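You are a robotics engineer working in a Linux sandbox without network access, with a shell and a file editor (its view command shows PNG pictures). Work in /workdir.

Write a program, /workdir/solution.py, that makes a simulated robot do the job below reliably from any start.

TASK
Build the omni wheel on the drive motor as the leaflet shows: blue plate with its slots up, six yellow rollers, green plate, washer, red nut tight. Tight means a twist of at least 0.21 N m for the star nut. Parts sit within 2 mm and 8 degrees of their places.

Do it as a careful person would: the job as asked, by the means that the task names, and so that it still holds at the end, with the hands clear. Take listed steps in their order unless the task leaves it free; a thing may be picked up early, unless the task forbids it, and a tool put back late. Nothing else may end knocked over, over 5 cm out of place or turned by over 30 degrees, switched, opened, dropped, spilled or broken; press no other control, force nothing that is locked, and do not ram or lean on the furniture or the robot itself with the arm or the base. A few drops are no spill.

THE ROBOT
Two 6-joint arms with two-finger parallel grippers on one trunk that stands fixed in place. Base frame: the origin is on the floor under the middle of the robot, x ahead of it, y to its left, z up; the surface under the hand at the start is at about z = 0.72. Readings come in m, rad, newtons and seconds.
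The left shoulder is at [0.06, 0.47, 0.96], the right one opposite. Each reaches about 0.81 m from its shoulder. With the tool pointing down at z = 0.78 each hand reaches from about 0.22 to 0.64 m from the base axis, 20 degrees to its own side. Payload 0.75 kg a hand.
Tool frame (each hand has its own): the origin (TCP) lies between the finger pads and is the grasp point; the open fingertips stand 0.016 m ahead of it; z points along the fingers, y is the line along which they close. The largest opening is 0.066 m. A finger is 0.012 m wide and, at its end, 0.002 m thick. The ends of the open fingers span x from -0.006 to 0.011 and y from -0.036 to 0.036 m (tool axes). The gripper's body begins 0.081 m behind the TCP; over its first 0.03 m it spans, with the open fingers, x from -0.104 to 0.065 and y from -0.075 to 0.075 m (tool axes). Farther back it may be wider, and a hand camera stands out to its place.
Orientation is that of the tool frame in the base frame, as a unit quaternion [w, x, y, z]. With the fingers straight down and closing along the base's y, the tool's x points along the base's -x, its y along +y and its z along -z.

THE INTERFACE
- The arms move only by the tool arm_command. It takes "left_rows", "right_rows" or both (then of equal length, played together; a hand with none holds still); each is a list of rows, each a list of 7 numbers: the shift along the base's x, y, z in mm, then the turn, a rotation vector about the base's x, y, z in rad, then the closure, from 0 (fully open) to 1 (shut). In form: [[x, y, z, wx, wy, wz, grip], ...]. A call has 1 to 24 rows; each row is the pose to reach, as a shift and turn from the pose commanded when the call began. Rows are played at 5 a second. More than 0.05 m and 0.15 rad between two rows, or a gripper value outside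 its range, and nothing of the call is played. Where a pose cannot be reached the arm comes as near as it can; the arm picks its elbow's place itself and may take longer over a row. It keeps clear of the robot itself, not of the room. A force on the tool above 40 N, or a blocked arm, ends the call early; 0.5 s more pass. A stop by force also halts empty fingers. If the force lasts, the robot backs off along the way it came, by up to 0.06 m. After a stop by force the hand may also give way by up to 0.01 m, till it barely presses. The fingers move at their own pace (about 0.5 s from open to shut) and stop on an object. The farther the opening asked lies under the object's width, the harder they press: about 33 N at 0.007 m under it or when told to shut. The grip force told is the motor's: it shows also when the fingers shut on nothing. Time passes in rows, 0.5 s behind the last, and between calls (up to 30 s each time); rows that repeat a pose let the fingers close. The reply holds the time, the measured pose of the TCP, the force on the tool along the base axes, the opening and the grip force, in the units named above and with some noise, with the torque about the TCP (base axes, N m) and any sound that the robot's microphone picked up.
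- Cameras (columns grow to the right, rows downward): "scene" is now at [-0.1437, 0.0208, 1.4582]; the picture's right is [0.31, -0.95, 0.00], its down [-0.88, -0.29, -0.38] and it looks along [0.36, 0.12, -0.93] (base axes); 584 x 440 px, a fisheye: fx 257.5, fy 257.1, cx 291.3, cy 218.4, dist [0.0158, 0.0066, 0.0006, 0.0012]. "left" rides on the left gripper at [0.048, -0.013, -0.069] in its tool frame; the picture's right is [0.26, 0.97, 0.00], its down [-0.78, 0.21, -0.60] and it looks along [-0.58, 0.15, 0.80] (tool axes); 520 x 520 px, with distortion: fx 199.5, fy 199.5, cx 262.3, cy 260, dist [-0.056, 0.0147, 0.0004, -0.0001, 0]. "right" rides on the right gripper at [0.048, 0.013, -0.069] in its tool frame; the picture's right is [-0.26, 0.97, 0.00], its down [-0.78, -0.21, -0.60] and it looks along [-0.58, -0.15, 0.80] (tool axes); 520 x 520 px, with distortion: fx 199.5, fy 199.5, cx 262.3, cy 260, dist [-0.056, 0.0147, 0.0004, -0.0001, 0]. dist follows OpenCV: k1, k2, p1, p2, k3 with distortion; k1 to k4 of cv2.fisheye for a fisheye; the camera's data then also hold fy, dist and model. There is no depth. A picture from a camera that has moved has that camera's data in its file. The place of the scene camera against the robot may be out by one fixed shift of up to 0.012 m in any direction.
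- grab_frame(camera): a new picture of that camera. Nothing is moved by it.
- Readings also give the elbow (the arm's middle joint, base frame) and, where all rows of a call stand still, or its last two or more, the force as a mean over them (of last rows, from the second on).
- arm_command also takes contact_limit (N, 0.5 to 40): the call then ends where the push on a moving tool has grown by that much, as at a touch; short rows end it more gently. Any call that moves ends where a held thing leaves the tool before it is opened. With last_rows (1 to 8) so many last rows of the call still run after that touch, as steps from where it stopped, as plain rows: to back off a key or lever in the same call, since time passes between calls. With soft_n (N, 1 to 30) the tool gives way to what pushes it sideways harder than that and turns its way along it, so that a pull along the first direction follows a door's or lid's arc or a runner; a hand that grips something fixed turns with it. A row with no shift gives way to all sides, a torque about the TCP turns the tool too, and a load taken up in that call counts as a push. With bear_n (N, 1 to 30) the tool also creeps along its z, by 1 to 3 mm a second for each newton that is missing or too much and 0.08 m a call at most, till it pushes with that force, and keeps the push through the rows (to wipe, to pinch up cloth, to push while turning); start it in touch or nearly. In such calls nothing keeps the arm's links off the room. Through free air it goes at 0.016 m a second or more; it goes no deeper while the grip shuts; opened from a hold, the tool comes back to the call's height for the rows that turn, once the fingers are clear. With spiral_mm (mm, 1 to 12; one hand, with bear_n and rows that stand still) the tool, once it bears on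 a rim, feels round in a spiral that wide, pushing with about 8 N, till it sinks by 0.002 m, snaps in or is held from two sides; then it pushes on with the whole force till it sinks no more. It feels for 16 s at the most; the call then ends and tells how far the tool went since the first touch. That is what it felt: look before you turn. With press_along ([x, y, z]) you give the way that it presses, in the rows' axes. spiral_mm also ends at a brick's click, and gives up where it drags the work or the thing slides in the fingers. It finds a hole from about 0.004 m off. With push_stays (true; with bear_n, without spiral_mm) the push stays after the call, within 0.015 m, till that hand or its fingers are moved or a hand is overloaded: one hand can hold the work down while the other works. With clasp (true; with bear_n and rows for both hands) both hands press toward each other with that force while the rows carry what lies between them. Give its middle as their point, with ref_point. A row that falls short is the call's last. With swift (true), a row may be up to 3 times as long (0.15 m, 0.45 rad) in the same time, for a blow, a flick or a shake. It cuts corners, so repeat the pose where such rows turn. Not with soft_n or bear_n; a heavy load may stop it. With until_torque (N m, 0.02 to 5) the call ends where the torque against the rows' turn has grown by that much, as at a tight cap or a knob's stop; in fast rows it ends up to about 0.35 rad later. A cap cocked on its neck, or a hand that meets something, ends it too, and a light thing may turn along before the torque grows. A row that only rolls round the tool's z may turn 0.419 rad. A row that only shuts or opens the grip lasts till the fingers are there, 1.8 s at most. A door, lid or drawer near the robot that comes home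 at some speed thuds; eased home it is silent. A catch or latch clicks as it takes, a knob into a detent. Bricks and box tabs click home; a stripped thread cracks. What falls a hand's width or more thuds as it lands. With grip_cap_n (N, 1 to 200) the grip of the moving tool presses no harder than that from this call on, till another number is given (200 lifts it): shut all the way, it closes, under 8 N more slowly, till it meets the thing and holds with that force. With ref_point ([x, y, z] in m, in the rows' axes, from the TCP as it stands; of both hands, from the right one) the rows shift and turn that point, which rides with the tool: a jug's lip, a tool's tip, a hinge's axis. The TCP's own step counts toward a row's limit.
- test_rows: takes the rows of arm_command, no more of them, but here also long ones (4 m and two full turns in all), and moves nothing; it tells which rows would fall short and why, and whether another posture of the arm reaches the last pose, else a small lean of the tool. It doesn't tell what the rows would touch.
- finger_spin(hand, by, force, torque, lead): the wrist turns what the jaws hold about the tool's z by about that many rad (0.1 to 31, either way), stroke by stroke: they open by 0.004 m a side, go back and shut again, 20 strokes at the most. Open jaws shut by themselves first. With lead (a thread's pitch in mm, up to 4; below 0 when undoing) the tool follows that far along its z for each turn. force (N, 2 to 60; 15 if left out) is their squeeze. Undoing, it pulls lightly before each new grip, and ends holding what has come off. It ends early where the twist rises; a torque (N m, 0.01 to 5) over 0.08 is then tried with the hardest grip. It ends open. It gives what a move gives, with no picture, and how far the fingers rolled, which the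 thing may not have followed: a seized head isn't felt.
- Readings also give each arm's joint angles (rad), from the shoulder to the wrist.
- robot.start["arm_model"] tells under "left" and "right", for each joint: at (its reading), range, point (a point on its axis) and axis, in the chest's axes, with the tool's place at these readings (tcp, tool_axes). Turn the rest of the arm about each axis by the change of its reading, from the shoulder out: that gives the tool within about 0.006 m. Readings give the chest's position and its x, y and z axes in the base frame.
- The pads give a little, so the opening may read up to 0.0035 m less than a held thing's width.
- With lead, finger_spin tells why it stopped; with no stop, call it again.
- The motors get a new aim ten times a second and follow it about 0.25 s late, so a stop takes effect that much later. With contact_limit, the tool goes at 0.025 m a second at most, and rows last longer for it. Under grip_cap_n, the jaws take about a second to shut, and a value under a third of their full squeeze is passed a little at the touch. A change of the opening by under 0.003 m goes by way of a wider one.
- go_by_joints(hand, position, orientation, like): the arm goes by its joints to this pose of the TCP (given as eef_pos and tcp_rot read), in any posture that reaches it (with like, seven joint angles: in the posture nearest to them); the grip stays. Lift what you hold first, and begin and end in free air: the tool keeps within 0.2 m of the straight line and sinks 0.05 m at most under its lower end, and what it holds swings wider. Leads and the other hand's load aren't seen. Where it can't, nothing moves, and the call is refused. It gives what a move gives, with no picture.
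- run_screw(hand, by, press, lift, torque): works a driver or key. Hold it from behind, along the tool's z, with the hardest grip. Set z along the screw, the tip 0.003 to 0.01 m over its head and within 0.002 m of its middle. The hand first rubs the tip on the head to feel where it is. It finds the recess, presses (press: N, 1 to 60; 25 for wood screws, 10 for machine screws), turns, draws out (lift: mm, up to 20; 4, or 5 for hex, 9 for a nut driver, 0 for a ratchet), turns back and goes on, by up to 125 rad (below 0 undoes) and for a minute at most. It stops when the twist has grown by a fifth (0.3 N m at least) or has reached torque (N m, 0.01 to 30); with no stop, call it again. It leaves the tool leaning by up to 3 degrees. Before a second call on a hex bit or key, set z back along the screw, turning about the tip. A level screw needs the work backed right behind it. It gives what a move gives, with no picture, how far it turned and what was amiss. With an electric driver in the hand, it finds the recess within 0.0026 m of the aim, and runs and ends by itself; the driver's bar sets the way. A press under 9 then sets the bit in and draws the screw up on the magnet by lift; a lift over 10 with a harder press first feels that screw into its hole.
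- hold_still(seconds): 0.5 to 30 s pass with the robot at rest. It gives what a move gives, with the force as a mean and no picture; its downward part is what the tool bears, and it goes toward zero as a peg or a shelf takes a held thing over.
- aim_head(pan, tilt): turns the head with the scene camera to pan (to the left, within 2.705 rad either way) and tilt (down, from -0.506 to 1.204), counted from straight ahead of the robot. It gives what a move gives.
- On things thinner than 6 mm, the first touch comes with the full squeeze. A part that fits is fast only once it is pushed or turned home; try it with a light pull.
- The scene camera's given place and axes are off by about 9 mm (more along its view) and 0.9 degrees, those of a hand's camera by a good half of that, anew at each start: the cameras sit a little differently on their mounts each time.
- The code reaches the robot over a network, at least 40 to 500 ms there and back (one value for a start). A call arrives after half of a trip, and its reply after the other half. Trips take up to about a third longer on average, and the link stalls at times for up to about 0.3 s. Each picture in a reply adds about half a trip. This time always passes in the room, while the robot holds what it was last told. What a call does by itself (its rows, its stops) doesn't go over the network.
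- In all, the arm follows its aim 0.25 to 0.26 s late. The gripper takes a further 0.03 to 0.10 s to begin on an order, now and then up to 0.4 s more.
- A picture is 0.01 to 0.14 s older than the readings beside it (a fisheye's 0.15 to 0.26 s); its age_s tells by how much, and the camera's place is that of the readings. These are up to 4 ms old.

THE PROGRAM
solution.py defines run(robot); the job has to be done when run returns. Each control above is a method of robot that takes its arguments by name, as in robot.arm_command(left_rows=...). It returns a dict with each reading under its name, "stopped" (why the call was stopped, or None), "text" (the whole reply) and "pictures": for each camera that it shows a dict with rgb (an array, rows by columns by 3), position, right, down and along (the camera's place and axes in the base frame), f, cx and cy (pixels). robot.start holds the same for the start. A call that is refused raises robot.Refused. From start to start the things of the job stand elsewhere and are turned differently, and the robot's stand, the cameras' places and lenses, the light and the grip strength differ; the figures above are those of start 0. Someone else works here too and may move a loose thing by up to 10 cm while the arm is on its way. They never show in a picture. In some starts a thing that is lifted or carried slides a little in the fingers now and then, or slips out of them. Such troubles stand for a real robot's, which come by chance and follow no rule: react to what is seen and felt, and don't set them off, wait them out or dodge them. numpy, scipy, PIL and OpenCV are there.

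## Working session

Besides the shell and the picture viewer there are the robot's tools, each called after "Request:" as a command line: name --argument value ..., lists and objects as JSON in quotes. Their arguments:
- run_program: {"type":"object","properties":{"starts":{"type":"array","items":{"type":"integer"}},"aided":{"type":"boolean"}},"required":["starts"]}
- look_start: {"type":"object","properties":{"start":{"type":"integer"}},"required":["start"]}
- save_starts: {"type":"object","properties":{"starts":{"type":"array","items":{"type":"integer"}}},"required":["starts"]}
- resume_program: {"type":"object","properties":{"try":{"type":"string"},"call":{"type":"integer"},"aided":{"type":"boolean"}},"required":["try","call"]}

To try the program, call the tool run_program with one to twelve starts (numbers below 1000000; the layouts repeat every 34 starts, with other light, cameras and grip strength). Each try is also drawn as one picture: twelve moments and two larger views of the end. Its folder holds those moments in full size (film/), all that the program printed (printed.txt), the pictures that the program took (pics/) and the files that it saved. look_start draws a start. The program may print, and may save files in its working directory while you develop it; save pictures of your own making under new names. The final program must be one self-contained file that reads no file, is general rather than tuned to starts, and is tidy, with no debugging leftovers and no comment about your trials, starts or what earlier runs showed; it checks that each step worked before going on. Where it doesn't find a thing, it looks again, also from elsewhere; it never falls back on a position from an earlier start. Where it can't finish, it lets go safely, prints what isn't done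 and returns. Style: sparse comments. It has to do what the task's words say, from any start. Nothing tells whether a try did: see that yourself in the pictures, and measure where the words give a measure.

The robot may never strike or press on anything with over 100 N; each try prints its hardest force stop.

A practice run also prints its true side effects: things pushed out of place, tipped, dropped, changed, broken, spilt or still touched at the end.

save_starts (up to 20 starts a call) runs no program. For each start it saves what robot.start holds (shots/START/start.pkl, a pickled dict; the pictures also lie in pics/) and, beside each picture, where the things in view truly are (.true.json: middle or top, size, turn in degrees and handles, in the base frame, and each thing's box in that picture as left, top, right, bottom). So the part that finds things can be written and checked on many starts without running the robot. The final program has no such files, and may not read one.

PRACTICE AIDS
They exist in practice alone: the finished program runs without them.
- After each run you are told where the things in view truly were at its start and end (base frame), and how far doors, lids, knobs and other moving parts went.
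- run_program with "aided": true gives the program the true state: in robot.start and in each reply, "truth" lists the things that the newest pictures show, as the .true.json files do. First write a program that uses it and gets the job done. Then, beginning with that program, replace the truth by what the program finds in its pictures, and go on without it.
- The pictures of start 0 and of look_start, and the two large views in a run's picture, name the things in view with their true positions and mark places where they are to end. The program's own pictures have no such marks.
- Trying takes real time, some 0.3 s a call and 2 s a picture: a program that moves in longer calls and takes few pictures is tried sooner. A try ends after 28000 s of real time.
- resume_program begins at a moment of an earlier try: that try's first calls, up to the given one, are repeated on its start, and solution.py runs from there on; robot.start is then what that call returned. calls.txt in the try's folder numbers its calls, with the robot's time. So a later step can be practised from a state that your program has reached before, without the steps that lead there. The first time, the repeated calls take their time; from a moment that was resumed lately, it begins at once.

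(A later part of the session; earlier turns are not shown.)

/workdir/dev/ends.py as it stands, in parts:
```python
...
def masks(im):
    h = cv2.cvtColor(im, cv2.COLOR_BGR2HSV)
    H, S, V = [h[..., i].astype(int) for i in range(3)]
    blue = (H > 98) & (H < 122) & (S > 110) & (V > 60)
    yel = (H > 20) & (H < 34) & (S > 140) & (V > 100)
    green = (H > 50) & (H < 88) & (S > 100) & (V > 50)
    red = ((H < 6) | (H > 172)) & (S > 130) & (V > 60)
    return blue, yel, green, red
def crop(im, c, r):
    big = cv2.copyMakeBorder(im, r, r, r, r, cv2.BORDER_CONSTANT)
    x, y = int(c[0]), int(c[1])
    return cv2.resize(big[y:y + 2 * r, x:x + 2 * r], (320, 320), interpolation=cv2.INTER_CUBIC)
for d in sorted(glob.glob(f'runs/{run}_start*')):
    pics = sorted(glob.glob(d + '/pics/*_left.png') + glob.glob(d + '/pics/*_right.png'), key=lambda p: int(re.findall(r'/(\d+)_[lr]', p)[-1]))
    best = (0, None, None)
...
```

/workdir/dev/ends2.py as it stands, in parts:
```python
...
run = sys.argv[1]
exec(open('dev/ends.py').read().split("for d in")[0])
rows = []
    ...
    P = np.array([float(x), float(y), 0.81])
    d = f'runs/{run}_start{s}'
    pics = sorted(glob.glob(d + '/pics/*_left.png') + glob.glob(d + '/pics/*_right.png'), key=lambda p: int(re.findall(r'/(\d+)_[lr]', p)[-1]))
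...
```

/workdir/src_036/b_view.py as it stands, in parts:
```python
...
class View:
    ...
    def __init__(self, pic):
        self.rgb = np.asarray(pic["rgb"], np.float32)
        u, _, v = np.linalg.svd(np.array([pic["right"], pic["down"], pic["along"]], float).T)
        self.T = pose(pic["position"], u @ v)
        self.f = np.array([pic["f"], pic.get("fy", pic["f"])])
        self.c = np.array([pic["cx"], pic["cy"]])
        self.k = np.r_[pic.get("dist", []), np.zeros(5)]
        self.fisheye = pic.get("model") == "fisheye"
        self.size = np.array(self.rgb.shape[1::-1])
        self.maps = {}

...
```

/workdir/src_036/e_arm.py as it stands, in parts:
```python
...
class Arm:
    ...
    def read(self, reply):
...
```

Request:
run_program --starts '[182,183,184,185,186,187,188,189,190,191,192,193]'

```text
start 182: the program ran to its end; ended at 1085 s after 565 calls; force stops 0; side effects: none; picture: runs/037_start182/film.png
truly, at the start (base frame, m): slotted plate middle [0.397, -0.195, 0.742], turned -94.0 degrees; wheel roller middle [0.297, -0.099, 0.73], turned 68.0 degrees; wheel roller middle [0.322, -0.042, 0.73], turned 173.0 degrees; wheel roller middle [0.503, -0.121, 0.73], turned -148.0 degrees; wheel roller middle [0.314, 0.007, 0.73], turned -102.0 degrees; wheel roller middle [0.377, 0.033, 0.73], turned 103.0 degrees; wheel roller middle [0.354, 0.289, 0.73], turned -110.0 degrees; cover plate middle [0.562, -0.333, 0.728], turned 90.0 degrees; thick washer middle [0.376, -0.277, 0.741], turned -104.0 degrees; star nut middle [0.48, -0.379, 0.732], turned 87.0 degrees; roller holder middle [0.355, 0.15, 0.726], turned -90.0 degrees; wheel leaflet middle [0.523, 0.24, 0.853], turned -93.0 degrees; plate holder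 middle [0.389, -0.224, 0.731], turned -104.0 degrees
truly, at the end (base frame, m): slotted plate middle [0.45, -0.035, 0.805], turned 151.0 degrees; wheel roller middle [0.422, -0.053, 0.807], turned 121.0 degrees; wheel roller middle [0.449, -0.002, 0.807], turned 1.0 degrees; wheel roller middle [0.479, -0.018, 0.807], turned -59.0 degrees; wheel roller middle [0.48, -0.052, 0.807], turned 60.0 degrees; wheel roller middle [0.42, -0.019, 0.807], turned 61.0 degrees; cover plate middle [0.45, -0.035, 0.818], turned -149.0 degrees; thick washer middle [0.45, -0.035, 0.828], turned 119.0 degrees; star nut middle [0.45, -0.035, 0.843], turned -152.0 degrees; wheel leaflet middle [0.523, 0.24, 0.853], turned -93.0 degrees; plate holder middle [0.389, -0.224, 0.731], turned -104.0 degrees; roller holder middle [0.355, 0.15, 0.726], turned -90.0 degrees
The wheel is built and its nut is tight.

start 183: the program ran to its end; ended at 1019 s after 526 calls; force stops 0; side effects: none; picture: runs/037_start183/film.png
truly, at the start (base frame, m): slotted plate middle [0.415, -0.254, 0.742], turned -77.0 degrees; wheel roller middle [0.402, 0.214, 0.73], turned 147.0 degrees; wheel roller middle [0.438, 0.162, 0.73], turned -179.0 degrees; wheel roller middle [0.4, -0.098, 0.73], turned 108.0 degrees; wheel roller middle [0.318, -0.26, 0.73], turned 133.0 degrees; cover plate middle [0.533, -0.33, 0.728], turned -2.0 degrees; thick washer middle [0.419, -0.339, 0.741], turned -87.0 degrees; star nut middle [0.386, -0.415, 0.732], turned -101.0 degrees; roller holder middle [0.405, 0.05, 0.726], turned -90.0 degrees; plate holder middle [0.417, -0.284, 0.731], turned -87.0 degrees; wheel leaflet middle [0.591, 0.155, 0.853], turned -90.0 degrees
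truly, at the end (base frame, m): slotted plate middle [0.5, -0.135, 0.805], turned -152.0 degrees; wheel roller middle [0.5, -0.101, 0.807], turned -2.0 degrees; wheel roller middle [0.471, -0.117, 0.807], turned -122.0 degrees; wheel roller middle [0.471, -0.151, 0.807], turned -61.0 degrees; wheel roller middle [0.499, -0.169, 0.807], turned -2.0 degrees; wheel roller middle [0.53, -0.118, 0.807], turned 119.0 degrees; wheel roller middle [0.529, -0.153, 0.807], turned 58.0 degrees; cover plate middle [0.5, -0.135, 0.818], turned 29.0 degrees; thick washer middle [0.5, -0.135, 0.828], turned 108.0 degrees; star nut middle [0.5, -0.135, 0.843], turned 106.0 degrees; plate holder middle [0.417, -0.284, 0.731], turned -87.0 degrees; folded orange t-shirt middle [0.25, 0.763, 0.772], turned -90.0 degrees; folded orange t-shirt middle [0.25, 0.758, 0.751], turned -89.0 degrees; folded orange t-shirt middle [0.25, 0.763, 0.73], turned -91.0 degrees
The wheel is built and its nut is tight.

start 184: the program ran to its end; ended at 1306 s after 611 calls; force stops 0; side effects: none; picture: runs/037_start184/film.png
truly, at the start (base frame, m): slotted plate middle [0.375, -0.17, 0.742], turned -77.0 degrees; wheel roller middle [0.415, -0.001, 0.741], turned 7.0 degrees; wheel roller middle [0.559, -0.079, 0.73], turned 31.0 degrees; wheel roller middle [0.33, 0.032, 0.73], turned 110.0 degrees; wheel roller middle [0.287, -0.04, 0.73], turned 113.0 degrees; wheel roller middle [0.29, 0.206, 0.73], turned 12.0 degrees; wheel roller middle [0.282, -0.193, 0.73], turned 145.0 degrees; cover plate middle [0.392, -0.358, 0.728], turned 135.0 degrees; thick washer middle [0.38, -0.255, 0.741], turned -87.0 degrees; star nut middle [0.507, -0.276, 0.732],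 turned -74.0 degrees; plate holder middle [0.377, -0.2, 0.731], turned -87.0 degrees; roller holder middle [0.355, 0.15, 0.726], turned -90.0 degrees; wheel leaflet middle [0.529, 0.244, 0.853], turned -90.0 degrees
truly, at the end (base frame, m): slotted plate middle [0.45, -0.035, 0.805], turned -154.0 degrees; wheel roller middle [0.42, -0.05, 0.807], turned -64.0 degrees; wheel roller middle [0.48, -0.019, 0.807], turned 117.0 degrees; wheel roller middle [0.478, -0.053, 0.807], turned 56.0 degrees; wheel roller middle [0.452, -0.001, 0.807], turned -3.0 degrees; wheel roller middle [0.422, -0.016, 0.807], turned -123.0 degrees; wheel roller middle [0.447, -0.069, 0.807], turned -4.0 degrees; cover plate middle [0.45, -0.035, 0.818], turned -34.0 degrees; thick washer middle [0.451, -0.035, 0.828], turned 64.0 degrees; star nut middle [0.45, -0.035, 0.843], turned -106.0 degrees; wheel leaflet middle [0.529, 0.244, 0.853], turned -90.0 degrees; plate holder middle [0.377, -0.199, 0.731], turned -87.0 degrees; roller holder middle [0.355, 0.15, 0.726], turned -90.0 degrees
The wheel is built and its nut is tight.

start 185: the program ran to its end; ended at 1189 s after 715 calls; force stops 0; side effects: none; picture: runs/037_start185/film.png
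truly, at the start (base frame, m): slotted plate middle [0.37, -0.295, 0.742], turned -53.0 degrees; wheel roller middle [0.304, -0.132, 0.73], turned 176.0 degrees; wheel roller middle [0.349, 0.172, 0.73], turned -88.0 degrees; wheel roller middle [0.275, 0.136, 0.73], turned -141.0 degrees; wheel roller middle [0.319, -0.191, 0.73], turned -71.0 degrees; wheel roller middle [0.341, -0.184, 0.73], turned -87.0 degrees; wheel roller middle [0.274, 0.087, 0.73], turned 88.0 degrees; cover plate middle [0.593, -0.243, 0.728], turned 61.0 degrees; thick washer middle [0.409, -0.37, 0.741], turned -63.0 degrees; star nut middle [0.523, -0.417, 0.732], turned 83.0 degrees; roller holder middle [0.355, 0.05, 0.726], turned -90.0 degrees; wheel leaflet middle [0.522, 0.147, 0.853], turned -92.0 degrees; plate holder middle [0.383, -0.321, 0.731], turned -63.0 degrees
truly, at the end (base frame, m): slotted plate middle [0.45, -0.135, 0.805], turned 151.0 degrees; wheel roller middle [0.421, -0.152, 0.807], turned 121.0 degrees; wheel roller middle [0.42, -0.119, 0.807], turned -119.0 degrees; wheel roller middle [0.48, -0.151, 0.807], turned -119.0 degrees; wheel roller middle [0.451, -0.168, 0.807], turned -179.0 degrees; wheel roller middle [0.479, -0.117, 0.807], turned 121.0 degrees; wheel roller middle [0.449, -0.101, 0.807], turned 0.0 degrees; cover plate middle [0.45, -0.135, 0.818], turned -88.0 degrees; thick washer middle [0.45, -0.135, 0.828], turned 102.0 degrees; star nut middle [0.45, -0.135, 0.843], turned 90.0 degrees; plate holder middle [0.382, -0.321, 0.731], turned -62.0 degrees; folded orange t-shirt middle [0.2, 0.763, 0.772], turned -90.0 degrees; folded orange t-shirt middle [0.2, 0.758, 0.751], turned -89.0 degrees; folded orange t-shirt middle [0.2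, 0.763, 0.73], turned -91.0 degrees
The wheel is built and its nut is tight.

start 186: the program ran to its end; ended at 1090 s after 602 calls; force stops 0; side effects: none; picture: runs/037_start186/film.png
truly, at the start (base frame, m): slotted plate middle [0.414, -0.285, 0.742], turned -93.0 degrees; wheel roller middle [0.401, -0.082, 0.73], turned -116.0 degrees; wheel roller middle [0.329, 0.115, 0.73], turned -102.0 degrees; wheel roller middle [0.395, -0.134, 0.73], turned 23.0 degrees; wheel roller middle [0.604, -0.105, 0.73], turned -73.0 degrees; wheel roller middle [0.435, 0.199, 0.73], turned 54.0 degrees; cover plate middle [0.636, -0.21, 0.728], turned -92.0 degrees; thick washer middle [0.394, -0.367, 0.741], turned -103.0 degrees; star nut middle [0.522, -0.304, 0.732], turned 154.0 degrees; roller holder middle [0.405, 0.05, 0.726], turned -90.0 degrees; wheel leaflet middle [0.591, 0.155, 0.853], turned -90.0 degrees; plate holder middle [0.407, -0.314, 0.731], turned -103.0 degrees
truly, at the end (base frame, m): slotted plate middle [0.5, -0.135, 0.805], turned 29.0 degrees; wheel roller middle [0.47, -0.152, 0.807], turned 119.0 degrees; wheel roller middle [0.53, -0.119, 0.807], turned -61.0 degrees; wheel roller middle [0.471, -0.118, 0.807], turned 60.0 degrees; wheel roller middle [0.499, -0.17, 0.807], turned -1.0 degrees; wheel roller middle [0.529, -0.153, 0.807], turned 59.0 degrees; wheel roller middle [0.501, -0.102, 0.807], turned 179.0 degrees; cover plate middle [0.5, -0.135, 0.818], turned -151.0 degrees; thick washer middle [0.5, -0.135, 0.828], turned 90.0 degrees; star nut middle [0.5, -0.135, 0.843], turned -163.0 degrees; plate holder middle [0.407, -0.314, 0.731], turned -103.0 degrees; folded orange t-shirt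 middle [0.25, 0.763, 0.772], turned -90.0 degrees; folded orange t-shirt middle [0.25, 0.758, 0.751], turned -89.0 degrees; folded orange t-shirt middle [0.25, 0.763, 0.73], turned -91.0 degrees
The wheel is built and its nut is tight.

start 187: the program ran to its end; ended at 1080 s after 633 calls; force stops 0; side effects: none; picture: runs/037_start187/film.png
truly, at the start (base frame, m): slotted plate middle [0.358, -0.279, 0.742], turned -64.0 degrees; wheel roller middle [0.35, 0.112, 0.733], turned -89.0 degrees; wheel roller middle [0.349, -0.178, 0.73], turned -177.0 degrees; wheel roller middle [0.541, -0.247, 0.73], turned 74.0 degrees; wheel roller middle [0.537, -0.103, 0.73], turned -146.0 degrees; wheel roller middle [0.597, -0.182, 0.73], turned -170.0 degrees; wheel roller middle [0.369, 0.157, 0.73], turned -164.0 degrees; cover plate middle [0.57, -0.362, 0.728], turned 106.0 degrees; thick washer middle [0.382, -0.36, 0.741], turned -74.0 degrees; star nut middle [0.481, -0.465, 0.732], turned 125.0 degrees; roller holder middle [0.339, 0.022, 0.726], turned -101.0 degrees; plate holder middle [0.367, -0.308, 0.731], turned -74.0 degrees; wheel leaflet middle [0.535, 0.166, 0.853], turned -89.0 degrees
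truly, at the end (base frame, m): slotted plate middle [0.45, -0.135, 0.805], turned 90.0 degrees; wheel roller middle [0.451, -0.101, 0.807], turned -180.0 degrees; wheel roller middle [0.45, -0.169, 0.807], turned 178.0 degrees; wheel roller middle [0.421, -0.152, 0.807], turned 119.0 degrees; wheel roller middle [0.48, -0.152, 0.807], turned 60.0 degrees; wheel roller middle [0.48, -0.118, 0.807], turned 120.0 degrees; wheel roller middle [0.421, -0.118, 0.807], turned 60.0 degrees; cover plate middle [0.45, -0.135, 0.818], turned -150.0 degrees; thick washer middle [0.451, -0.135, 0.828], turned 120.0 degrees; star nut middle [0.45, -0.135, 0.843], turned 0.0 degrees; plate holder middle [0.367, -0.307, 0.731], turned -74.0 degrees; folded orange t-shirt middle [0.2, 0.763, 0.772], turned -90.0 degrees; folded orange t-shirt middle [0.2, 0.758, 0.751], turned -89.0 degrees; folded orange t-shirt middle [0.2, 0.763, 0.73], turned -91.0 degrees; wheel leaflet middle [0.535, 0.166, 0.853], turned -89.0 degrees
The wheel is built and its nut is tight.

start 188: the program ran to its end; ended at 1129 s after 582 calls; force stops 0; side effects: none; picture: runs/037_start188/film.png
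truly, at the start (base frame, m): slotted plate middle [0.384, -0.109, 0.742], turned -90.0 degrees; wheel roller middle [0.34, -0.002, 0.73], turned -163.0 degrees; wheel roller middle [0.32, 0.064, 0.73], turned 148.0 degrees; wheel roller middle [0.371, 0.322, 0.73], turned 155.0 degrees; wheel roller middle [0.384, 0.077, 0.73], turned -56.0 degrees; wheel roller middle [0.274, 0.116, 0.73], turned 67.0 degrees; wheel roller middle [0.271, 0.276, 0.73], turned -132.0 degrees; cover plate middle [0.535, -0.115, 0.728], turned 129.0 degrees; thick washer middle [0.369, -0.192, 0.741], turned -100.0 degrees; star nut middle [0.531, -0.26, 0.732], turned -68.0 degrees; roller holder middle [0.355, 0.2, 0.726], turned -90.0 degrees; wheel leaflet middle [0.54, 0.305, 0.853], turned -90.0 degrees; plate holder middle [0.379, -0.138, 0.731], turned -100.0 degrees
truly, at the end (base frame, m): slotted plate middle [0.45, 0.015, 0.805], turned -154.0 degrees; wheel roller middle [0.419, 0.0, 0.807], turned 116.0 degrees; wheel roller middle [0.422, 0.034, 0.807], turned -125.0 degrees; wheel roller middle [0.478, -0.004, 0.807], turned -124.0 degrees; wheel roller middle [0.448, -0.019, 0.807], turned 175.0 degrees; wheel roller middle [0.453, 0.049, 0.807], turned -4.0 degrees; cover plate middle [0.45, 0.015, 0.818], turned 145.0 degrees; thick washer middle [0.451, 0.015, 0.828], turned 19.0 degrees; star nut middle [0.45, 0.015, 0.843], turned -10.0 degrees; wheel leaflet middle [0.54, 0.305, 0.853], turned -90.0 degrees; roller holder middle [0.355, 0.2, 0.726], turned -90.0 degrees; plate holder middle [0.378, -0.139, 0.731], turned -100.0 degrees
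The wheel is built and its nut is tight.

start 189: the program ran to its end; ended at 1058 s after 668 calls; force stops 0; side effects: none; picture: runs/037_start189/film.png
truly, at the start (base frame, m): slotted plate middle [0.503, -0.211, 0.742], turned -88.0 degrees; wheel roller middle [0.591, -0.098, 0.739], turned 169.0 degrees; wheel roller middle [0.372, 0.096, 0.73], turned -154.0 degrees; wheel roller middle [0.451, -0.023, 0.73], turned 9.0 degrees; wheel roller middle [0.392, -0.007, 0.73], turned 104.0 degrees; wheel roller middle [0.494, 0.304, 0.73], turned -85.0 degrees; wheel roller middle [0.424, -0.01, 0.73], turned -171.0 degrees; cover plate middle [0.639, -0.195, 0.728], turned -123.0 degrees; thick washer middle [0.491, -0.295, 0.741], turned -98.0 degrees; star nut middle [0.677, -0.33, 0.732], turned 162.0 degrees; plate holder middle [0.499, -0.24, 0.731], turned -98.0 degrees; roller holder middle [0.453, 0.12, 0.726], turned -89.0 degrees
truly, at the end (base frame, m): slotted plate middle [0.55, -0.085, 0.805], turned -91.0 degrees; wheel roller middle [0.58, -0.103, 0.807], turned -121.0 degrees; wheel roller middle [0.521, -0.068, 0.807], turned 60.0 degrees; cover plate middle [0.55, -0.085, 0.818], turned -150.0 degrees; star nut middle [0.55, -0.085, 0.843], turned 148.0 degrees; folded orange t-shirt middle [0.3, 0.813, 0.772], turned -90.0 degrees; folded orange t-shirt middle [0.3, 0.808, 0.751], turned -89.0 degrees; plate holder middle [0.499, -0.24, 0.731], turned -98.0 degrees; folded orange t-shirt middle [0.3, 0.813, 0.73], turned -91.0 degrees
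The wheel is built and its nut is tight.

start 190: the program ran to its end; ended at 1167 s after 689 calls; force stops 1, the hardest at 40 N; side effects: none; picture: runs/037_start190/film.png
truly, at the start (base frame, m): slotted plate middle [0.418, -0.165, 0.742], turned -73.0 degrees; wheel roller middle [0.426, 0.122, 0.73], turned 32.0 degrees; wheel roller middle [0.426, 0.241, 0.74], turned -126.0 degrees; wheel roller middle [0.416, 0.052, 0.73], turned -13.0 degrees; wheel roller middle [0.313, 0.145, 0.731], turned 120.0 degrees; wheel roller middle [0.464, -0.102, 0.73], turned 174.0 degrees; wheel roller middle [0.338, 0.085, 0.73], turned -61.0 degrees; cover plate middle [0.56, -0.184, 0.728], turned 122.0 degrees; thick washer middle [0.428, -0.25, 0.741], turned -83.0 degrees; star nut middle [0.364, -0.038, 0.732], turned 66.0 degrees; roller holder middle [0.404, 0.239, 0.726], turned -85.0 degrees; plate holder middle [0.422, -0.195, 0.731], turned -83.0 degrees; wheel leaflet middle [0.578, 0.308, 0.853], turned -93.0 degrees
truly, at the end (base frame, m): slotted plate middle [0.5, 0.015, 0.805], turned 31.0 degrees; wheel roller middle [0.53, -0.001, 0.807], turned -119.0 degrees; wheel roller middle [0.501, -0.019, 0.807], turned 2.0 degrees; wheel roller middle [0.47, 0.031, 0.807], turned -118.0 degrees; wheel roller middle [0.499, 0.049, 0.807], turned 1.0 degrees; wheel roller middle [0.47, -0.003, 0.807], turned -59.0 degrees; wheel roller middle [0.529, 0.033, 0.807], turned -59.0 degrees; cover plate middle [0.5, 0.015, 0.818], turned 152.0 degrees; thick washer middle [0.499, 0.015, 0.828], turned -21.0 degrees; star nut middle [0.5, 0.015, 0.843], turned 69.0 degrees; roller holder middle [0.404, 0.239, 0.726], turned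 -85.0 degrees; wheel leaflet middle [0.578, 0.308, 0.853], turned -93.0 degrees; plate holder middle [0.421, -0.197, 0.731], turned -83.0 degrees
The wheel is built and its nut is tight.

start 191: the program ran to its end; ended at 1188 s after 618 calls; force stops 0; side effects: none; picture: runs/037_start191/film.png
truly, at the start (base frame, m): slotted plate middle [0.439, -0.232, 0.742], turned -45.0 degrees; wheel roller middle [0.495, -0.01, 0.738], turned -161.0 degrees; wheel roller middle [0.291, -0.136, 0.73], turned 101.0 degrees; wheel roller middle [0.354, 0.313, 0.73], turned -89.0 degrees; wheel roller middle [0.395, 0.119, 0.739], turned -126.0 degrees; wheel roller middle [0.278, 0.107, 0.73], turned 147.0 degrees; wheel roller middle [0.297, 0.324, 0.73], turned -144.0 degrees; cover plate middle [0.357, 0.004, 0.728], turned 163.0 degrees; thick washer middle [0.488, -0.301, 0.741], turned -55.0 degrees; star nut middle [0.573, 0.0, 0.732], turned 80.0 degrees; roller holder middle [0.355, 0.15, 0.726], turned -90.0 degrees; wheel leaflet middle [0.542, 0.253, 0.853], turned -92.0 degrees; plate holder middle [0.456, -0.256, 0.731], turned -55.0 degrees
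truly, at the end (base frame, m): slotted plate middle [0.45, -0.035, 0.805], turned -87.0 degrees; wheel roller middle [0.422, -0.053, 0.807], turned -57.0 degrees; wheel roller middle [0.478, -0.016, 0.807], turned -56.0 degrees; wheel roller middle [0.419, -0.019, 0.807], turned 63.0 degrees; wheel roller middle [0.481, -0.05, 0.807], turned 63.0 degrees; wheel roller middle [0.452, -0.069, 0.807], turned -177.0 degrees; wheel roller middle [0.448, -0.001, 0.807], turned 3.0 degrees; cover plate middle [0.45, -0.035, 0.818], turned -147.0 degrees; thick washer middle [0.449, -0.035, 0.828], turned 15.0 degrees; star nut middle [0.45, -0.035, 0.843], turned -78.0 degrees; plate holder middle [0.456, -0.256, 0.731], turned -55.0 degrees; wheel leaflet middle [0.542, 0.253, 0.853], turned -92.0 degrees; roller holder middle [0.352, 0.152, 0.726], turned -90.0 degrees
The wheel is built and its nut is tight.

start 192: the program ran to its end; ended at 1124 s after 598 calls; force stops 0; side effects: none; picture: runs/037_start192/film.png
truly, at the start (base frame, m): slotted plate middle [0.378, -0.104, 0.742], turned -74.0 degrees; wheel roller middle [0.303, 0.411, 0.73], turned -128.0 degrees; wheel roller middle [0.342, 0.095, 0.73], turned -69.0 degrees; wheel roller middle [0.403, 0.141, 0.73], turned 48.0 degrees; wheel roller middle [0.28, 0.066, 0.73], turned 102.0 degrees; wheel roller middle [0.29, 0.246, 0.73], turned 143.0 degrees; wheel roller middle [0.421, 0.193, 0.73], turned 93.0 degrees; cover plate middle [0.527, -0.063, 0.728], turned -58.0 degrees; thick washer middle [0.386, -0.188, 0.741], turned -84.0 degrees; star nut middle [0.357, 0.019, 0.732], turned 0.0 degrees; plate holder middle [0.381, -0.134, 0.731], turned -84.0 degrees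; roller holder middle [0.355, 0.25, 0.726], turned -90.0 degrees; wheel leaflet middle [0.546, 0.353, 0.853], turned -91.0 degrees
truly, at the end (base frame, m): slotted plate middle [0.45, 0.065, 0.805], turned -149.0 degrees; wheel roller middle [0.421, 0.048, 0.807], turned 122.0 degrees; wheel roller middle [0.479, 0.049, 0.807], turned -119.0 degrees; wheel roller middle [0.449, 0.099, 0.807], turned 2.0 degrees; wheel roller middle [0.451, 0.032, 0.807], turned -179.0 degrees; wheel roller middle [0.42, 0.081, 0.807], turned -119.0 degrees; cover plate middle [0.45, 0.065, 0.818], turned -89.0 degrees; thick washer middle [0.45, 0.065, 0.828], turned -176.0 degrees; star nut middle [0.45, 0.065, 0.843], turned -74.0 degrees; wheel leaflet middle [0.546, 0.353, 0.853], turned -91.0 degrees; roller holder middle [0.355, 0.25, 0.726], turned -90.0 degrees
The wheel is built and its nut is tight.

start 193: the program ran to its end; ended at 1016 s after 603 calls; force stops 0; side effects: none; picture: runs/037_start193/film.png
truly, at the start (base frame, m): slotted plate middle [0.355, -0.111, 0.742], turned -65.0 degrees; wheel roller middle [0.571, 0.052, 0.73], turned 85.0 degrees; wheel roller middle [0.331, -0.013, 0.73], turned 72.0 degrees; wheel roller middle [0.252, 0.184, 0.73], turned 51.0 degrees; wheel roller middle [0.285, 0.128, 0.73], turned 104.0 degrees; wheel roller middle [0.566, 0.092, 0.73], turned 104.0 degrees; wheel roller middle [0.294, 0.041, 0.73], turned 90.0 degrees; cover plate middle [0.503, -0.076, 0.728], turned -139.0 degrees; thick washer middle [0.377, -0.193, 0.741], turned -75.0 degrees; star nut middle [0.352, 0.083, 0.732], turned -4.0 degrees; roller holder middle [0.355, 0.25, 0.726], turned -90.0 degrees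; plate holder middle [0.363, -0.14, 0.731], turned -75.0 degrees; wheel leaflet middle [0.531, 0.362, 0.853], turned -87.0 degrees
truly, at the end (base frame, m): slotted plate middle [0.45, 0.065, 0.805], turned 29.0 degrees; wheel roller middle [0.421, 0.082, 0.807], turned 59.0 degrees; wheel roller middle [0.421, 0.048, 0.807], turned -60.0 degrees; wheel roller middle [0.45, 0.031, 0.807], turned 0.0 degrees; wheel roller middle [0.45, 0.099, 0.807], turned -1.0 degrees; wheel roller middle [0.479, 0.048, 0.807], turned 59.0 degrees; cover plate middle [0.45, 0.065, 0.818], turned -150.0 degrees; thick washer middle [0.45, 0.066, 0.828], turned -121.0 degrees; star nut middle [0.45, 0.065, 0.843], turned -69.0 degrees; wheel leaflet middle [0.531, 0.362, 0.853], turned -87.0 degrees; roller holder middle [0.355, 0.25, 0.726], turned -90.0 degrees; plate holder middle [0.362, -0.141, 0.731], turned -75.0 degrees
The wheel is built and its nut is tight.
```

```bash
cd /workdir && cat > dev/ends3.py <<'E'
"""per start: the best view from above with the green plate and the washer on, before the nut"""
import sys, glob, json, re, numpy as np, cv2
run='0'
exec(open('dev/ends.py').read().split("for d in")[0])
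tiles=[]
for arg in sys.argv[1:]:
    run,s,x,y=arg.split(',')
    P=np.array([float(x),float(y),0.815]); d=f'runs/{run}_start{s}'
    pics=sorted(glob.glob(d+'/pics/*_left.png')+glob.glob(d+'/pics/*_right.png'),key=lambda p:int(re.findall(r'/(\d+)_[lr]',p)[-1]))
    out=[]
    for p in pics[len(pics)//2:]:
        c=json.load(open(p[:-3]+'json'))
        v=np.array([c['right'],c['down'],c['along']])@(P-c['position'])
        if v[2]<0.07 or np.linalg.norm(v)>0.22: continue
        u=np.array([c['cx'],c['cy']])+c['f']*v[:2]/v[2]; r=int(c['f']*0.065/v[2])
        if (u<r*0.9).any() or (u>520-r*0.9).any(): continue
        t=crop(cv2.imread(p),u,r); b,yy,g,rr=masks(t)
        cv2.putText(t,s+' '+p.split('/')[-1][:-4],(5,20),0,0.6,(255,255,255),2)
        out.append((t,g.sum(),rr.sum()))
    ok=[o for o in out if o[1]>3000 and o[2]<1200]
    tiles.append(ok[-1][0])
while len(tiles)%4: tiles.append(0*tiles[0])
cv2.imwrite('tmp/c.png',np.vstack([np.hstack(tiles[i:i+4]) for i in range(0,len(tiles),4)]))
E
python3 dev/ends3.py 036,170,0.45,0.015 036,171,0.5,0.015 036,205,0.5,0.015 036,239,0.5,0.015 037,182,0.45,-0.035 037,183,0.5,-0.135 037,184,0.45,-0.035 037,185,0.45,-0.135 037,186,0.5,-0.135 037,187,0.45,-0.135 037,188,0.45,0.015 037,189,0.55,-0.085 037,190,0.5,0.015 037,191,0.45,-0.035 037,192,0.45,0.065 037,193,0.45,0.065; grep -v "arm_command$\|grab_frame$" runs/037_start190/calls.txt | head -20; grep -n "stopped\|Interrupted" src/*.py
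```

```text
1 1.0 s go_by_joints
3 4.7 s go_by_joints
5 8.7 s aim_head
77 162.2 s hold_still
79 164.4 s go_by_joints
94 188.8 s hold_still
366 626.6 s hold_still
687 1160.3 s hold_still
src/e_arm.py:96:class Interrupted(Trouble):
src/e_arm.py:161:        if self.reply["stopped"] or short:
src/e_arm.py:163:            if "force" in (self.reply["stopped"] or ""):
src/e_arm.py:167:            raise Interrupted(self.reply["stopped"] or "out of reach")
src/e_arm.py:185:            raise Interrupted("the arm is held up")
src/e_arm.py:232:            raise Interrupted("out of reach")
src/e_arm.py:253:            raise Interrupted("out of reach")
src/e_arm.py:271:            raise Interrupted("out of reach")
src/e_arm.py:314:        raise Interrupted("the arm doesn't come to its aim")
src/k_job.py:829:                except Interrupted:
```

View /workdir/tmp/c.png

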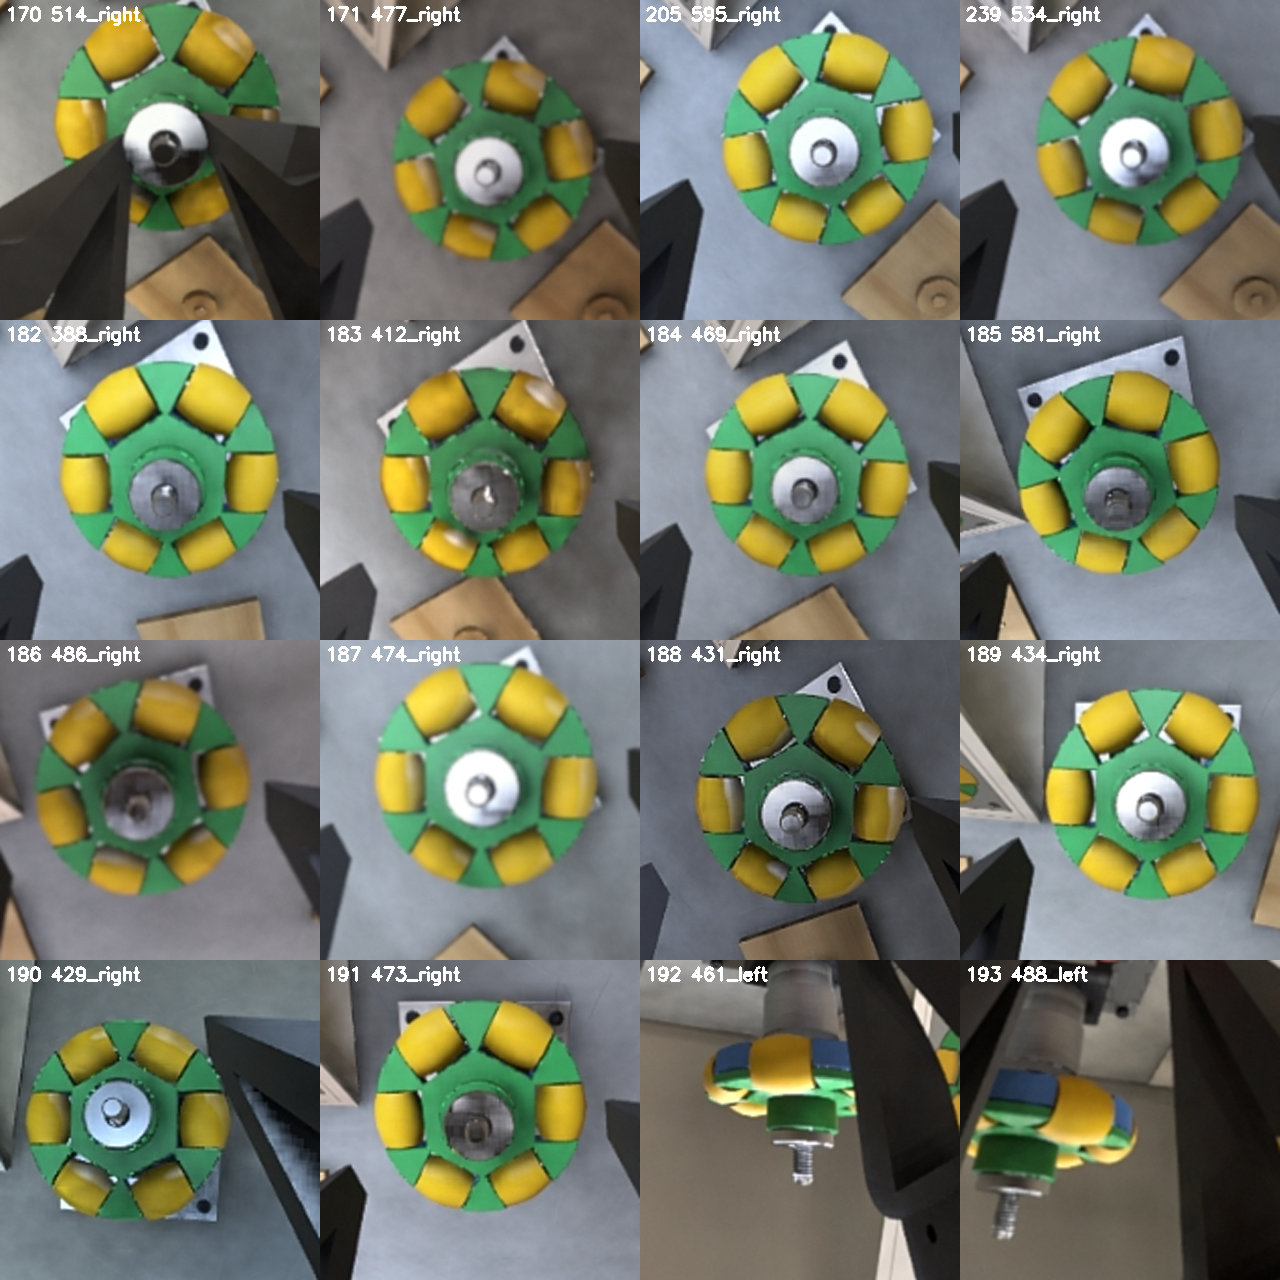

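```bash
cd /workdir && for s in 036_start170 037_start192 037_start193 037_start190; do echo $s; ls runs/$s/pics/*.png | sed 's/.*\///; s/.png//' | tr '\n' ' '; echo; done; sed -n 66,100p runs/037_start190/calls.txt | tr '\n' ';'; echo;  sed -n 355,370p runs/037_start190/calls.txt | tr '\n' ';'; echo; sed -n 150,200p src/e_arm.py; sed -n 776,894p src/k_job.py
```

```text
036_start170
000_left 000_right 000_scene 007_scene 009_left 013_left 016_left 020_right 023_right 026_right 029_right 034_left 038_right 042_right 046_right 054_right 057_right 060_right 071_right 075_left 078_left 082_left 086_left 094_left 098_left 101_left 110_left 116_left 118_left 122_left 130_left 132_left 136_left 146_left 150_left 152_left 157_left 164_left 167_left 170_left 177_left 188_left 193_left 197_left 205_left 208_left 216_left 219_left 222_left 231_left 237_right 241_right 248_right 252_right 255_right 262_right 273_right 276_right 283_left 286_left 292_left 295_left 298_left 306_left 312_right 316_right 318_scene 320_left 324_right 328_right 332_right 339_right 341_right 344_right 353_right 356_right 358_scene 360_right 362_right 364_right 367_right 369_right 373_right 377_right 380_right 387_right 393_right 397_right 400_right 408_right 412_right 416_right 424_right 431_right 434_right 437_right 447_right 449_right 452_right 455_right 463_right 465_right 469_right 483_right 486_right 489_right 497_right 503_right 505_right 508_right 514_right 518_right 523_right 526_right 533_right 535_right 538_right 548_right 553_left 556_left 564_left 570_left 576_left 581_left 586_left 591_left 597_left 603_left 608_left 613_left 620_left 625_left 630_left 636_left 642_left 647_left 652_left 673_left 
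037_start192
000_left 000_right 000_scene 007_scene 009_left 012_left 015_left 019_right 023_right 026_right 031_left 033_left 036_left 040_right 044_right 048_right 055_right 058_right 061_right 075_right 079_left 081_left 085_left 090_left 094_left 098_left 108_left 111_left 114_left 123_left 127_left 131_left 140_left 142_left 145_left 157_left 162_left 166_left 174_left 181_left 189_left 198_left 201_left 204_left 212_left 216_left 220_left 230_left 232_left 235_left 243_left 251_left 254_left 257_left 261_left 269_left 273_left 276_left 283_left 293_left 297_left 300_left 308_left 310_left 313_left 322_left 327_left 331_left 338_left 345_left 348_left 351_left 358_left 365_left 373_left 381_left 384_left 389_right 392_right 398_right 400_right 403_right 410_right 423_right 426_right 429_right 436_right 439_right 442_right 450_right 454_right 459_left 461_left 464_left 470_left 473_left 476_left 486_left 488_left 491_left 500_left 506_left 512_left 519_left 524_left 529_left 535_left 543_left 549_left 555_left 562_left 567_left 574_left 581_left 586_left 593_left 615_left 634_left 
037_start193
000_left 000_right 000_scene 007_scene 009_left 012_left 015_left 019_right 022_right 025_right 030_left 032_left 036_left 039_left 042_left 050_left 054_left 058_left 067_left 075_left 078_left 085_left 089_left 092_left 102_left 106_right 110_right 113_right 120_right 122_right 125_right 133_right 141_right 152_right 156_left 159_left 163_left 172_left 174_left 178_left 186_left 190_left 194_left 202_left 205_left 208_left 218_left 222_left 226_left 233_left 236_left 239_left 247_left 251_left 255_left 264_left 268_left 271_left 279_left 284_left 288_left 295_left 298_left 302_left 311_left 313_left 316_left 325_left 328_left 332_left 340_left 343_left 346_left 353_left 361_left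 363_left 368_right 370_right 373_right 379_right 381_right 389_right 395_right 398_right 405_right 413_right 420_right 430_right 434_right 437_right 443_right 445_right 448_right 455_right 463_right 468_right 472_right 476_left 478_left 481_left 488_left 490_left 493_left 501_left 503_left 506_left 515_left 520_left 525_left 532_left 537_left 542_left 547_left 553_left 558_left 565_left 573_left 578_left 583_left 588_left 595_left 600_left 620_left 639_left 
037_start190
000_left 000_right 000_scene 007_scene 009_left 013_left 016_left 020_right 023_right 026_right 029_right 035_left 040_right 045_right 048_right 056_right 059_right 062_right 073_right 077_left 080_left 084_left 086_left 090_left 107_left 112_left 123_left 127_left 135_left 139_left 142_left 154_left 159_left 163_left 172_left 175_left 179_left 182_left 191_left 194_left 198_left 206_left 208_left 212_left 220_left 225_left 229_left 237_left 240_left 243_left 253_left 259_right 261_right 265_right 274_right 276_right 279_right 287_right 297_right 301_right 303_right 307_right 316_right 320_right 323_right 330_right 339_right 343_left 348_right 351_right 359_right 361_right 364_right 376_right 379_right 382_right 385_right 393_right 399_right 401_right 404_right 412_right 416_right 419_right 425_right 429_right 434_right 437_right 445_right 447_right 450_right 457_right 467_right 471_left 474_left 485_left 492_left 497_left 502_left 507_left 513_left 520_left 526_left 533_left 539_left 544_left 549_left 556_left 564_left 569_left 574_left 581_left 588_left 596_left 603_left 609_left 614_left 622_left 627_left 634_left 639_left 646_left 654_left 659_left 666_left 673_left 680_left 693_left 707_left 720_left 732_left 
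66 148.7 s arm_command;67 150.9 s arm_command;68 152.2 s arm_command;69 152.5 s grab_frame;70 154.1 s arm_command;71 155.2 s arm_command;72 156.4 s arm_command;73 157.5 s arm_command;74 158.9 s arm_command;75 160.0 s arm_command;76 161.0 s arm_command;77 162.2 s hold_still;78 163.4 s arm_command;79 164.4 s go_by_joints;80 166.3 s arm_command;81 169.9 s arm_command;82 174.2 s arm_command;83 174.4 s grab_frame;84 176.0 s arm_command;85 178.3 s arm_command;86 179.6 s arm_command;87 179.8 s grab_frame;88 181.4 s arm_command;89 182.6 s arm_command;90 183.9 s arm_command;91 185.1 s arm_command;92 186.4 s arm_command;93 187.6 s arm_command;94 188.8 s hold_still;95 191.0 s arm_command;96 194.9 s arm_command;97 195.1 s grab_frame;98 196.7 s arm_command;99 198.8 s arm_command;100 200.2 s arm_command;
355 608.5 s grab_frame;356 610.9 s arm_command;357 612.0 s arm_command;358 612.3 s grab_frame;359 614.0 s arm_command;360 615.2 s arm_command;361 616.4 s arm_command;362 617.7 s arm_command;363 623.1 s arm_command;364 624.5 s arm_command;365 624.8 s grab_frame;366 626.6 s hold_still;367 628.7 s arm_command;368 631.1 s arm_command;369 631.4 s grab_frame;370 633.3 s arm_command;
        self.sent = np.array(aims[-1])

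    def play_rows(self, rows, **options):
        rows = np.round(rows * [1e3, 1e3, 1e3, 1, 1, 1], 7)
        rows = np.c_[rows, np.full(len(rows), self.closure)]
        self.read(self.robot.arm_command(**{self.name + "_rows": rows.tolist()}, **options))
        if rows[:, 3:6].any():
            # The tool's commanded turn is met only to a few thousandths of a radian, anew each time.
            spread = 0.003 * np.linalg.pinv(self.chain.jacobian(self.q), 0.01)[:, 3:]
            self.doubt[:6, :6] += spread @ spread.T
        short = "out of reach" in self.reply["text"]
        if self.reply["stopped"] or short:
            self.sent, self.adrift = self.q + short * self.middle(self.q), True
            if "force" in (self.reply["stopped"] or ""):
                self.knocks += 1
                if self.knocks % 3 == 0:
                    raise Hopeless("a hand keeps running into something")
            raise Interrupted(self.reply["stopped"] or "out of reach")

    def pin(self, q):
        """Goes to nearby angles by the robot's own joint move, which pins down the commanded pose."""
        aim = q + self.middle(q)
        T = self.chain.fk(aim)
        x, y, z, w = Rotation.from_matrix(T[:3, :3]).as_quat().tolist()
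        with suppress(self.robot.Refused):
            self.read(self.robot.go_by_joints(hand=self.name, position=T[:3, 3].tolist(), orientation=[w, x, y, z],
                                              like=list(self.reply[self.name + "_joint angles"])))
            self.sent = aim
        self.adrift = False
        self.doubt[:6, :6] += np.eye(6) * 0.002 ** 2

    def confirm(self, q, within):
        """Makes sure that the arm has come to about these angles."""
        if np.linalg.norm(gap(self.chain.fk(q), self.chain.fk(self.q)) * [1, 1, 1, 0.2, 0.2, 0.2]) > within:
            self.adrift = True
            raise Interrupted("the arm is held up")

    def learn(self, before, way):
        """Takes in where the joints came to rest, having last been led this way."""
        travel = np.abs(self.q - before)
        drift = 0.0002 + 0.004 * min(travel.max(), 0.5)
        self.doubt += drift ** 2 * np.diag(np.r_[0.3, 1, 1, 0.3, 0.3, 0.3, np.full(6, 0.05)])
        for j in range(6):
            slack = self.sent[j] - self.q[j] - self.middle(self.q)[j]
            if abs(slack) > self.play[6 + j]:
                side = np.sign(slack)
            elif way[j] and ((self.q[j] - before[j]) * way[j] > 0.0015 or travel[j] > 0.03):
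                side = way[j]
            else:
                continue
            h = np.eye(12)[j] + side * np.eye(12)[6 + j]

    @staticmethod
    def twist(arm):
        return arm.reply[arm.name + "_ft_torque"][2]

    def firm_up(self, arm, angle, idle):
        """Turns on in small steps, feeling after each; says whether the twist has risen enough above the idle one."""
        if arm.adrift:
            arm.pin(arm.q)
        start, opening = arm.tool(), arm.opening
        aims, _ = arm.lead(self.arc(arm, start, -angle, 3 * DEG))
        done, count = 0, 3
        while done < len(aims):
            some = aims[done:done + count]
            arm.send(some + some[-1:] * 3)
            L("firm", round(gap(start, arm.tool())[5] / DEG, 1), self.twist(arm), arm.opening, arm.reply[arm.name + "_wrist_force"])
            rise = self.twist(arm) - idle
            if rise > FIRM or abs(arm.opening - opening) > 1.2 * MM:
                # A wider grip means that the fingers begin to ride up the lobes.
                return rise > 0.8 * FIRM
            done, count = done + count, 3 if done and rise < 0.15 else 1
        return False

    def tighten(self):
        nut, cover = self.seats[-1].part, self.seats[-3].part
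        arm, grip, end, room = self.sweep(nut)

        def length():
            return room - (end + room - heading(nut.T[:3, 0])) % SIXTH

        def start():
            return pose(nut.T[:3, 3], rz(end + length())) @ grip.T

        def height():
            return nut.T[2, 3] - cover.T[2, 3] - GREEN.height - WASHER.height

        self.setbacks.append((arm, grip, nut.T[:3, 3]))
        self.close_in(arm, nut, grip, lambda: inv(nut.T) @ start())
        heights, twists, met, askew = [], [0.12], False, 0
        while len(heights) < 90:
            heights.append(height())
            stalled = len(heights) > 5 and heights[-6] - height() < 0.6 * MM
            self.squeeze(arm, NUT, grip)
            before, wanted, firm = arm.tool(), length(), False
            if met or min(heights) < (1.5 if stalled else 0.9) * MM:
                met, firm = False, self.firm_up(arm, wanted, np.median(twists))
            else:
                sink = (4 if stalled else 1) * MM
                try:
                    arm.follow(self.arc(arm, before, -wanted, 0.11, sink), False, until_torque=0.3)
                    twists.append(self.twist(arm))
                    met = twists[-1] > np.median(twists) + 0.15
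                    firm = twists[-1] > np.median(twists) + 1.7 * FIRM
                except Interrupted:
                    met = True
            turned = gap(before, arm.tool())[5]
            L("stroke", len(heights), round(wanted / DEG), round(turned / DEG, 1), "height", round(height() / MM, 2), arm.opening,
              arm.reply[arm.name + "_ft_torque"], arm.reply[arm.name + "_wrist_force"], met, firm)
            if arm.opening < grip.width - 5 * MM:
                raise Trouble("the fingers have slipped off the nut")
            if firm and height() > 2 * MM:
                # Stiff so high up, the nut has gone on askew.
                askew += 1
                if askew > 3:
                    raise Hopeless("the nut binds before it is down")
                arm.follow(self.arc(arm, arm.tool(), room - wanted - turned, 0.11), False)
                turned, firm = gap(before, arm.tool())[5], False
            arm.jaws(grip.opening)
            nut.T = nudged(nut.T, np.array([0, 0, turned * PITCH / (2 * np.pi), 0, 0, turned]))
            if firm:
                self.tight = True
                return
            self.wind_back(arm, start())
            view = self.picture(arm)
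            self.gauge.measure(view, cover, 0.45)
            self.gauge.loosen(nut, [0.1, 0.1, 0.2, 3, 3, 60])
            if not self.gauge.measure(view, nut, 0.45):
                raise Trouble("the nut can't be made out")
            L("miss", mmdeg(gap(arm.tool(), start())), nut)
            if abs(gap(arm.tool(), start())[5]) > 0.08:
                self.wind_back(arm, start())
            for _ in range(2):
                if np.linalg.norm(apply(start(), TIP) - apply(arm.tool(), TIP)) > 1.2 * MM:
                    arm.slide(apply(start(), TIP), TIP, 0.1, False)
            if len(heights) % 6 == 5:
                L("checkpoint", self)
        raise Hopeless("the nut doesn't come tight")

    def wind_back(self, arm, T):
        """Swings the open fingers round the nut to the pose T."""
        angle = gap(arm.tool(), T)[5]
        arm.follow(self.arc(arm, self.about_nut(T, -angle), angle, 0.13), False)

    # ------------------------------------------------------------ the whole

    def assemble(self):
        for _ in range(8):
            if self.seats or not self.persist(self.clear_way):
                break
        for _ in range(30):
            if not self.tight:
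                self.persist(self.advance)

    def build(self):
        self.begin()
        self.look_behind()
        self.assemble()

    def withdraw(self):
        """Sets down what is held and takes the hands clear."""
        self.recover()
        if self.active and self.active.held:
            self.set_aside(self.active, [])
        self.park()

    def undone(self):
        built = [seat.kind for seat in self.seats if seat.part]
        lacking = [kind for kind in ORDER if built.count(kind) < (6 if kind is ROLLER else 1)]
        return ", ".join([kind.name + "s" * (kind is ROLLER) for kind in lacking] + ["tightening"])
```

```bash
cd /workdir && python3 - <<'E'
import cv2, numpy as np
L=[('036_start170','518_right'),('037_start192','454_right'),('037_start193','472_right')]+[('037_start190',n) for n in "077_left 080_left 084_left 086_left 090_left 107_left 112_left 123_left 127_left 135_left 359_right 361_right 364_right 376_right 379_right 382_right 385_right 393_right 399_right 401_right 404_right 412_right".split()]
t=[]
for d,n in L:
    im=cv2.resize(cv2.imread(f'runs/{d}/pics/{n}.png')[40:440,60:460],(300,300),interpolation=cv2.INTER_AREA)
    im=(255*(im/255.)**0.75).astype(np.uint8)
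    cv2.putText(im,d[-3:]+' '+n,(4,16),0,0.5,(255,255,255),1); t.append(im)
cv2.imwrite('tmp/c.png',np.vstack([np.hstack(t[i:i+5]) for i in range(0,25,5)]))
E
```

```text
(no output)
```

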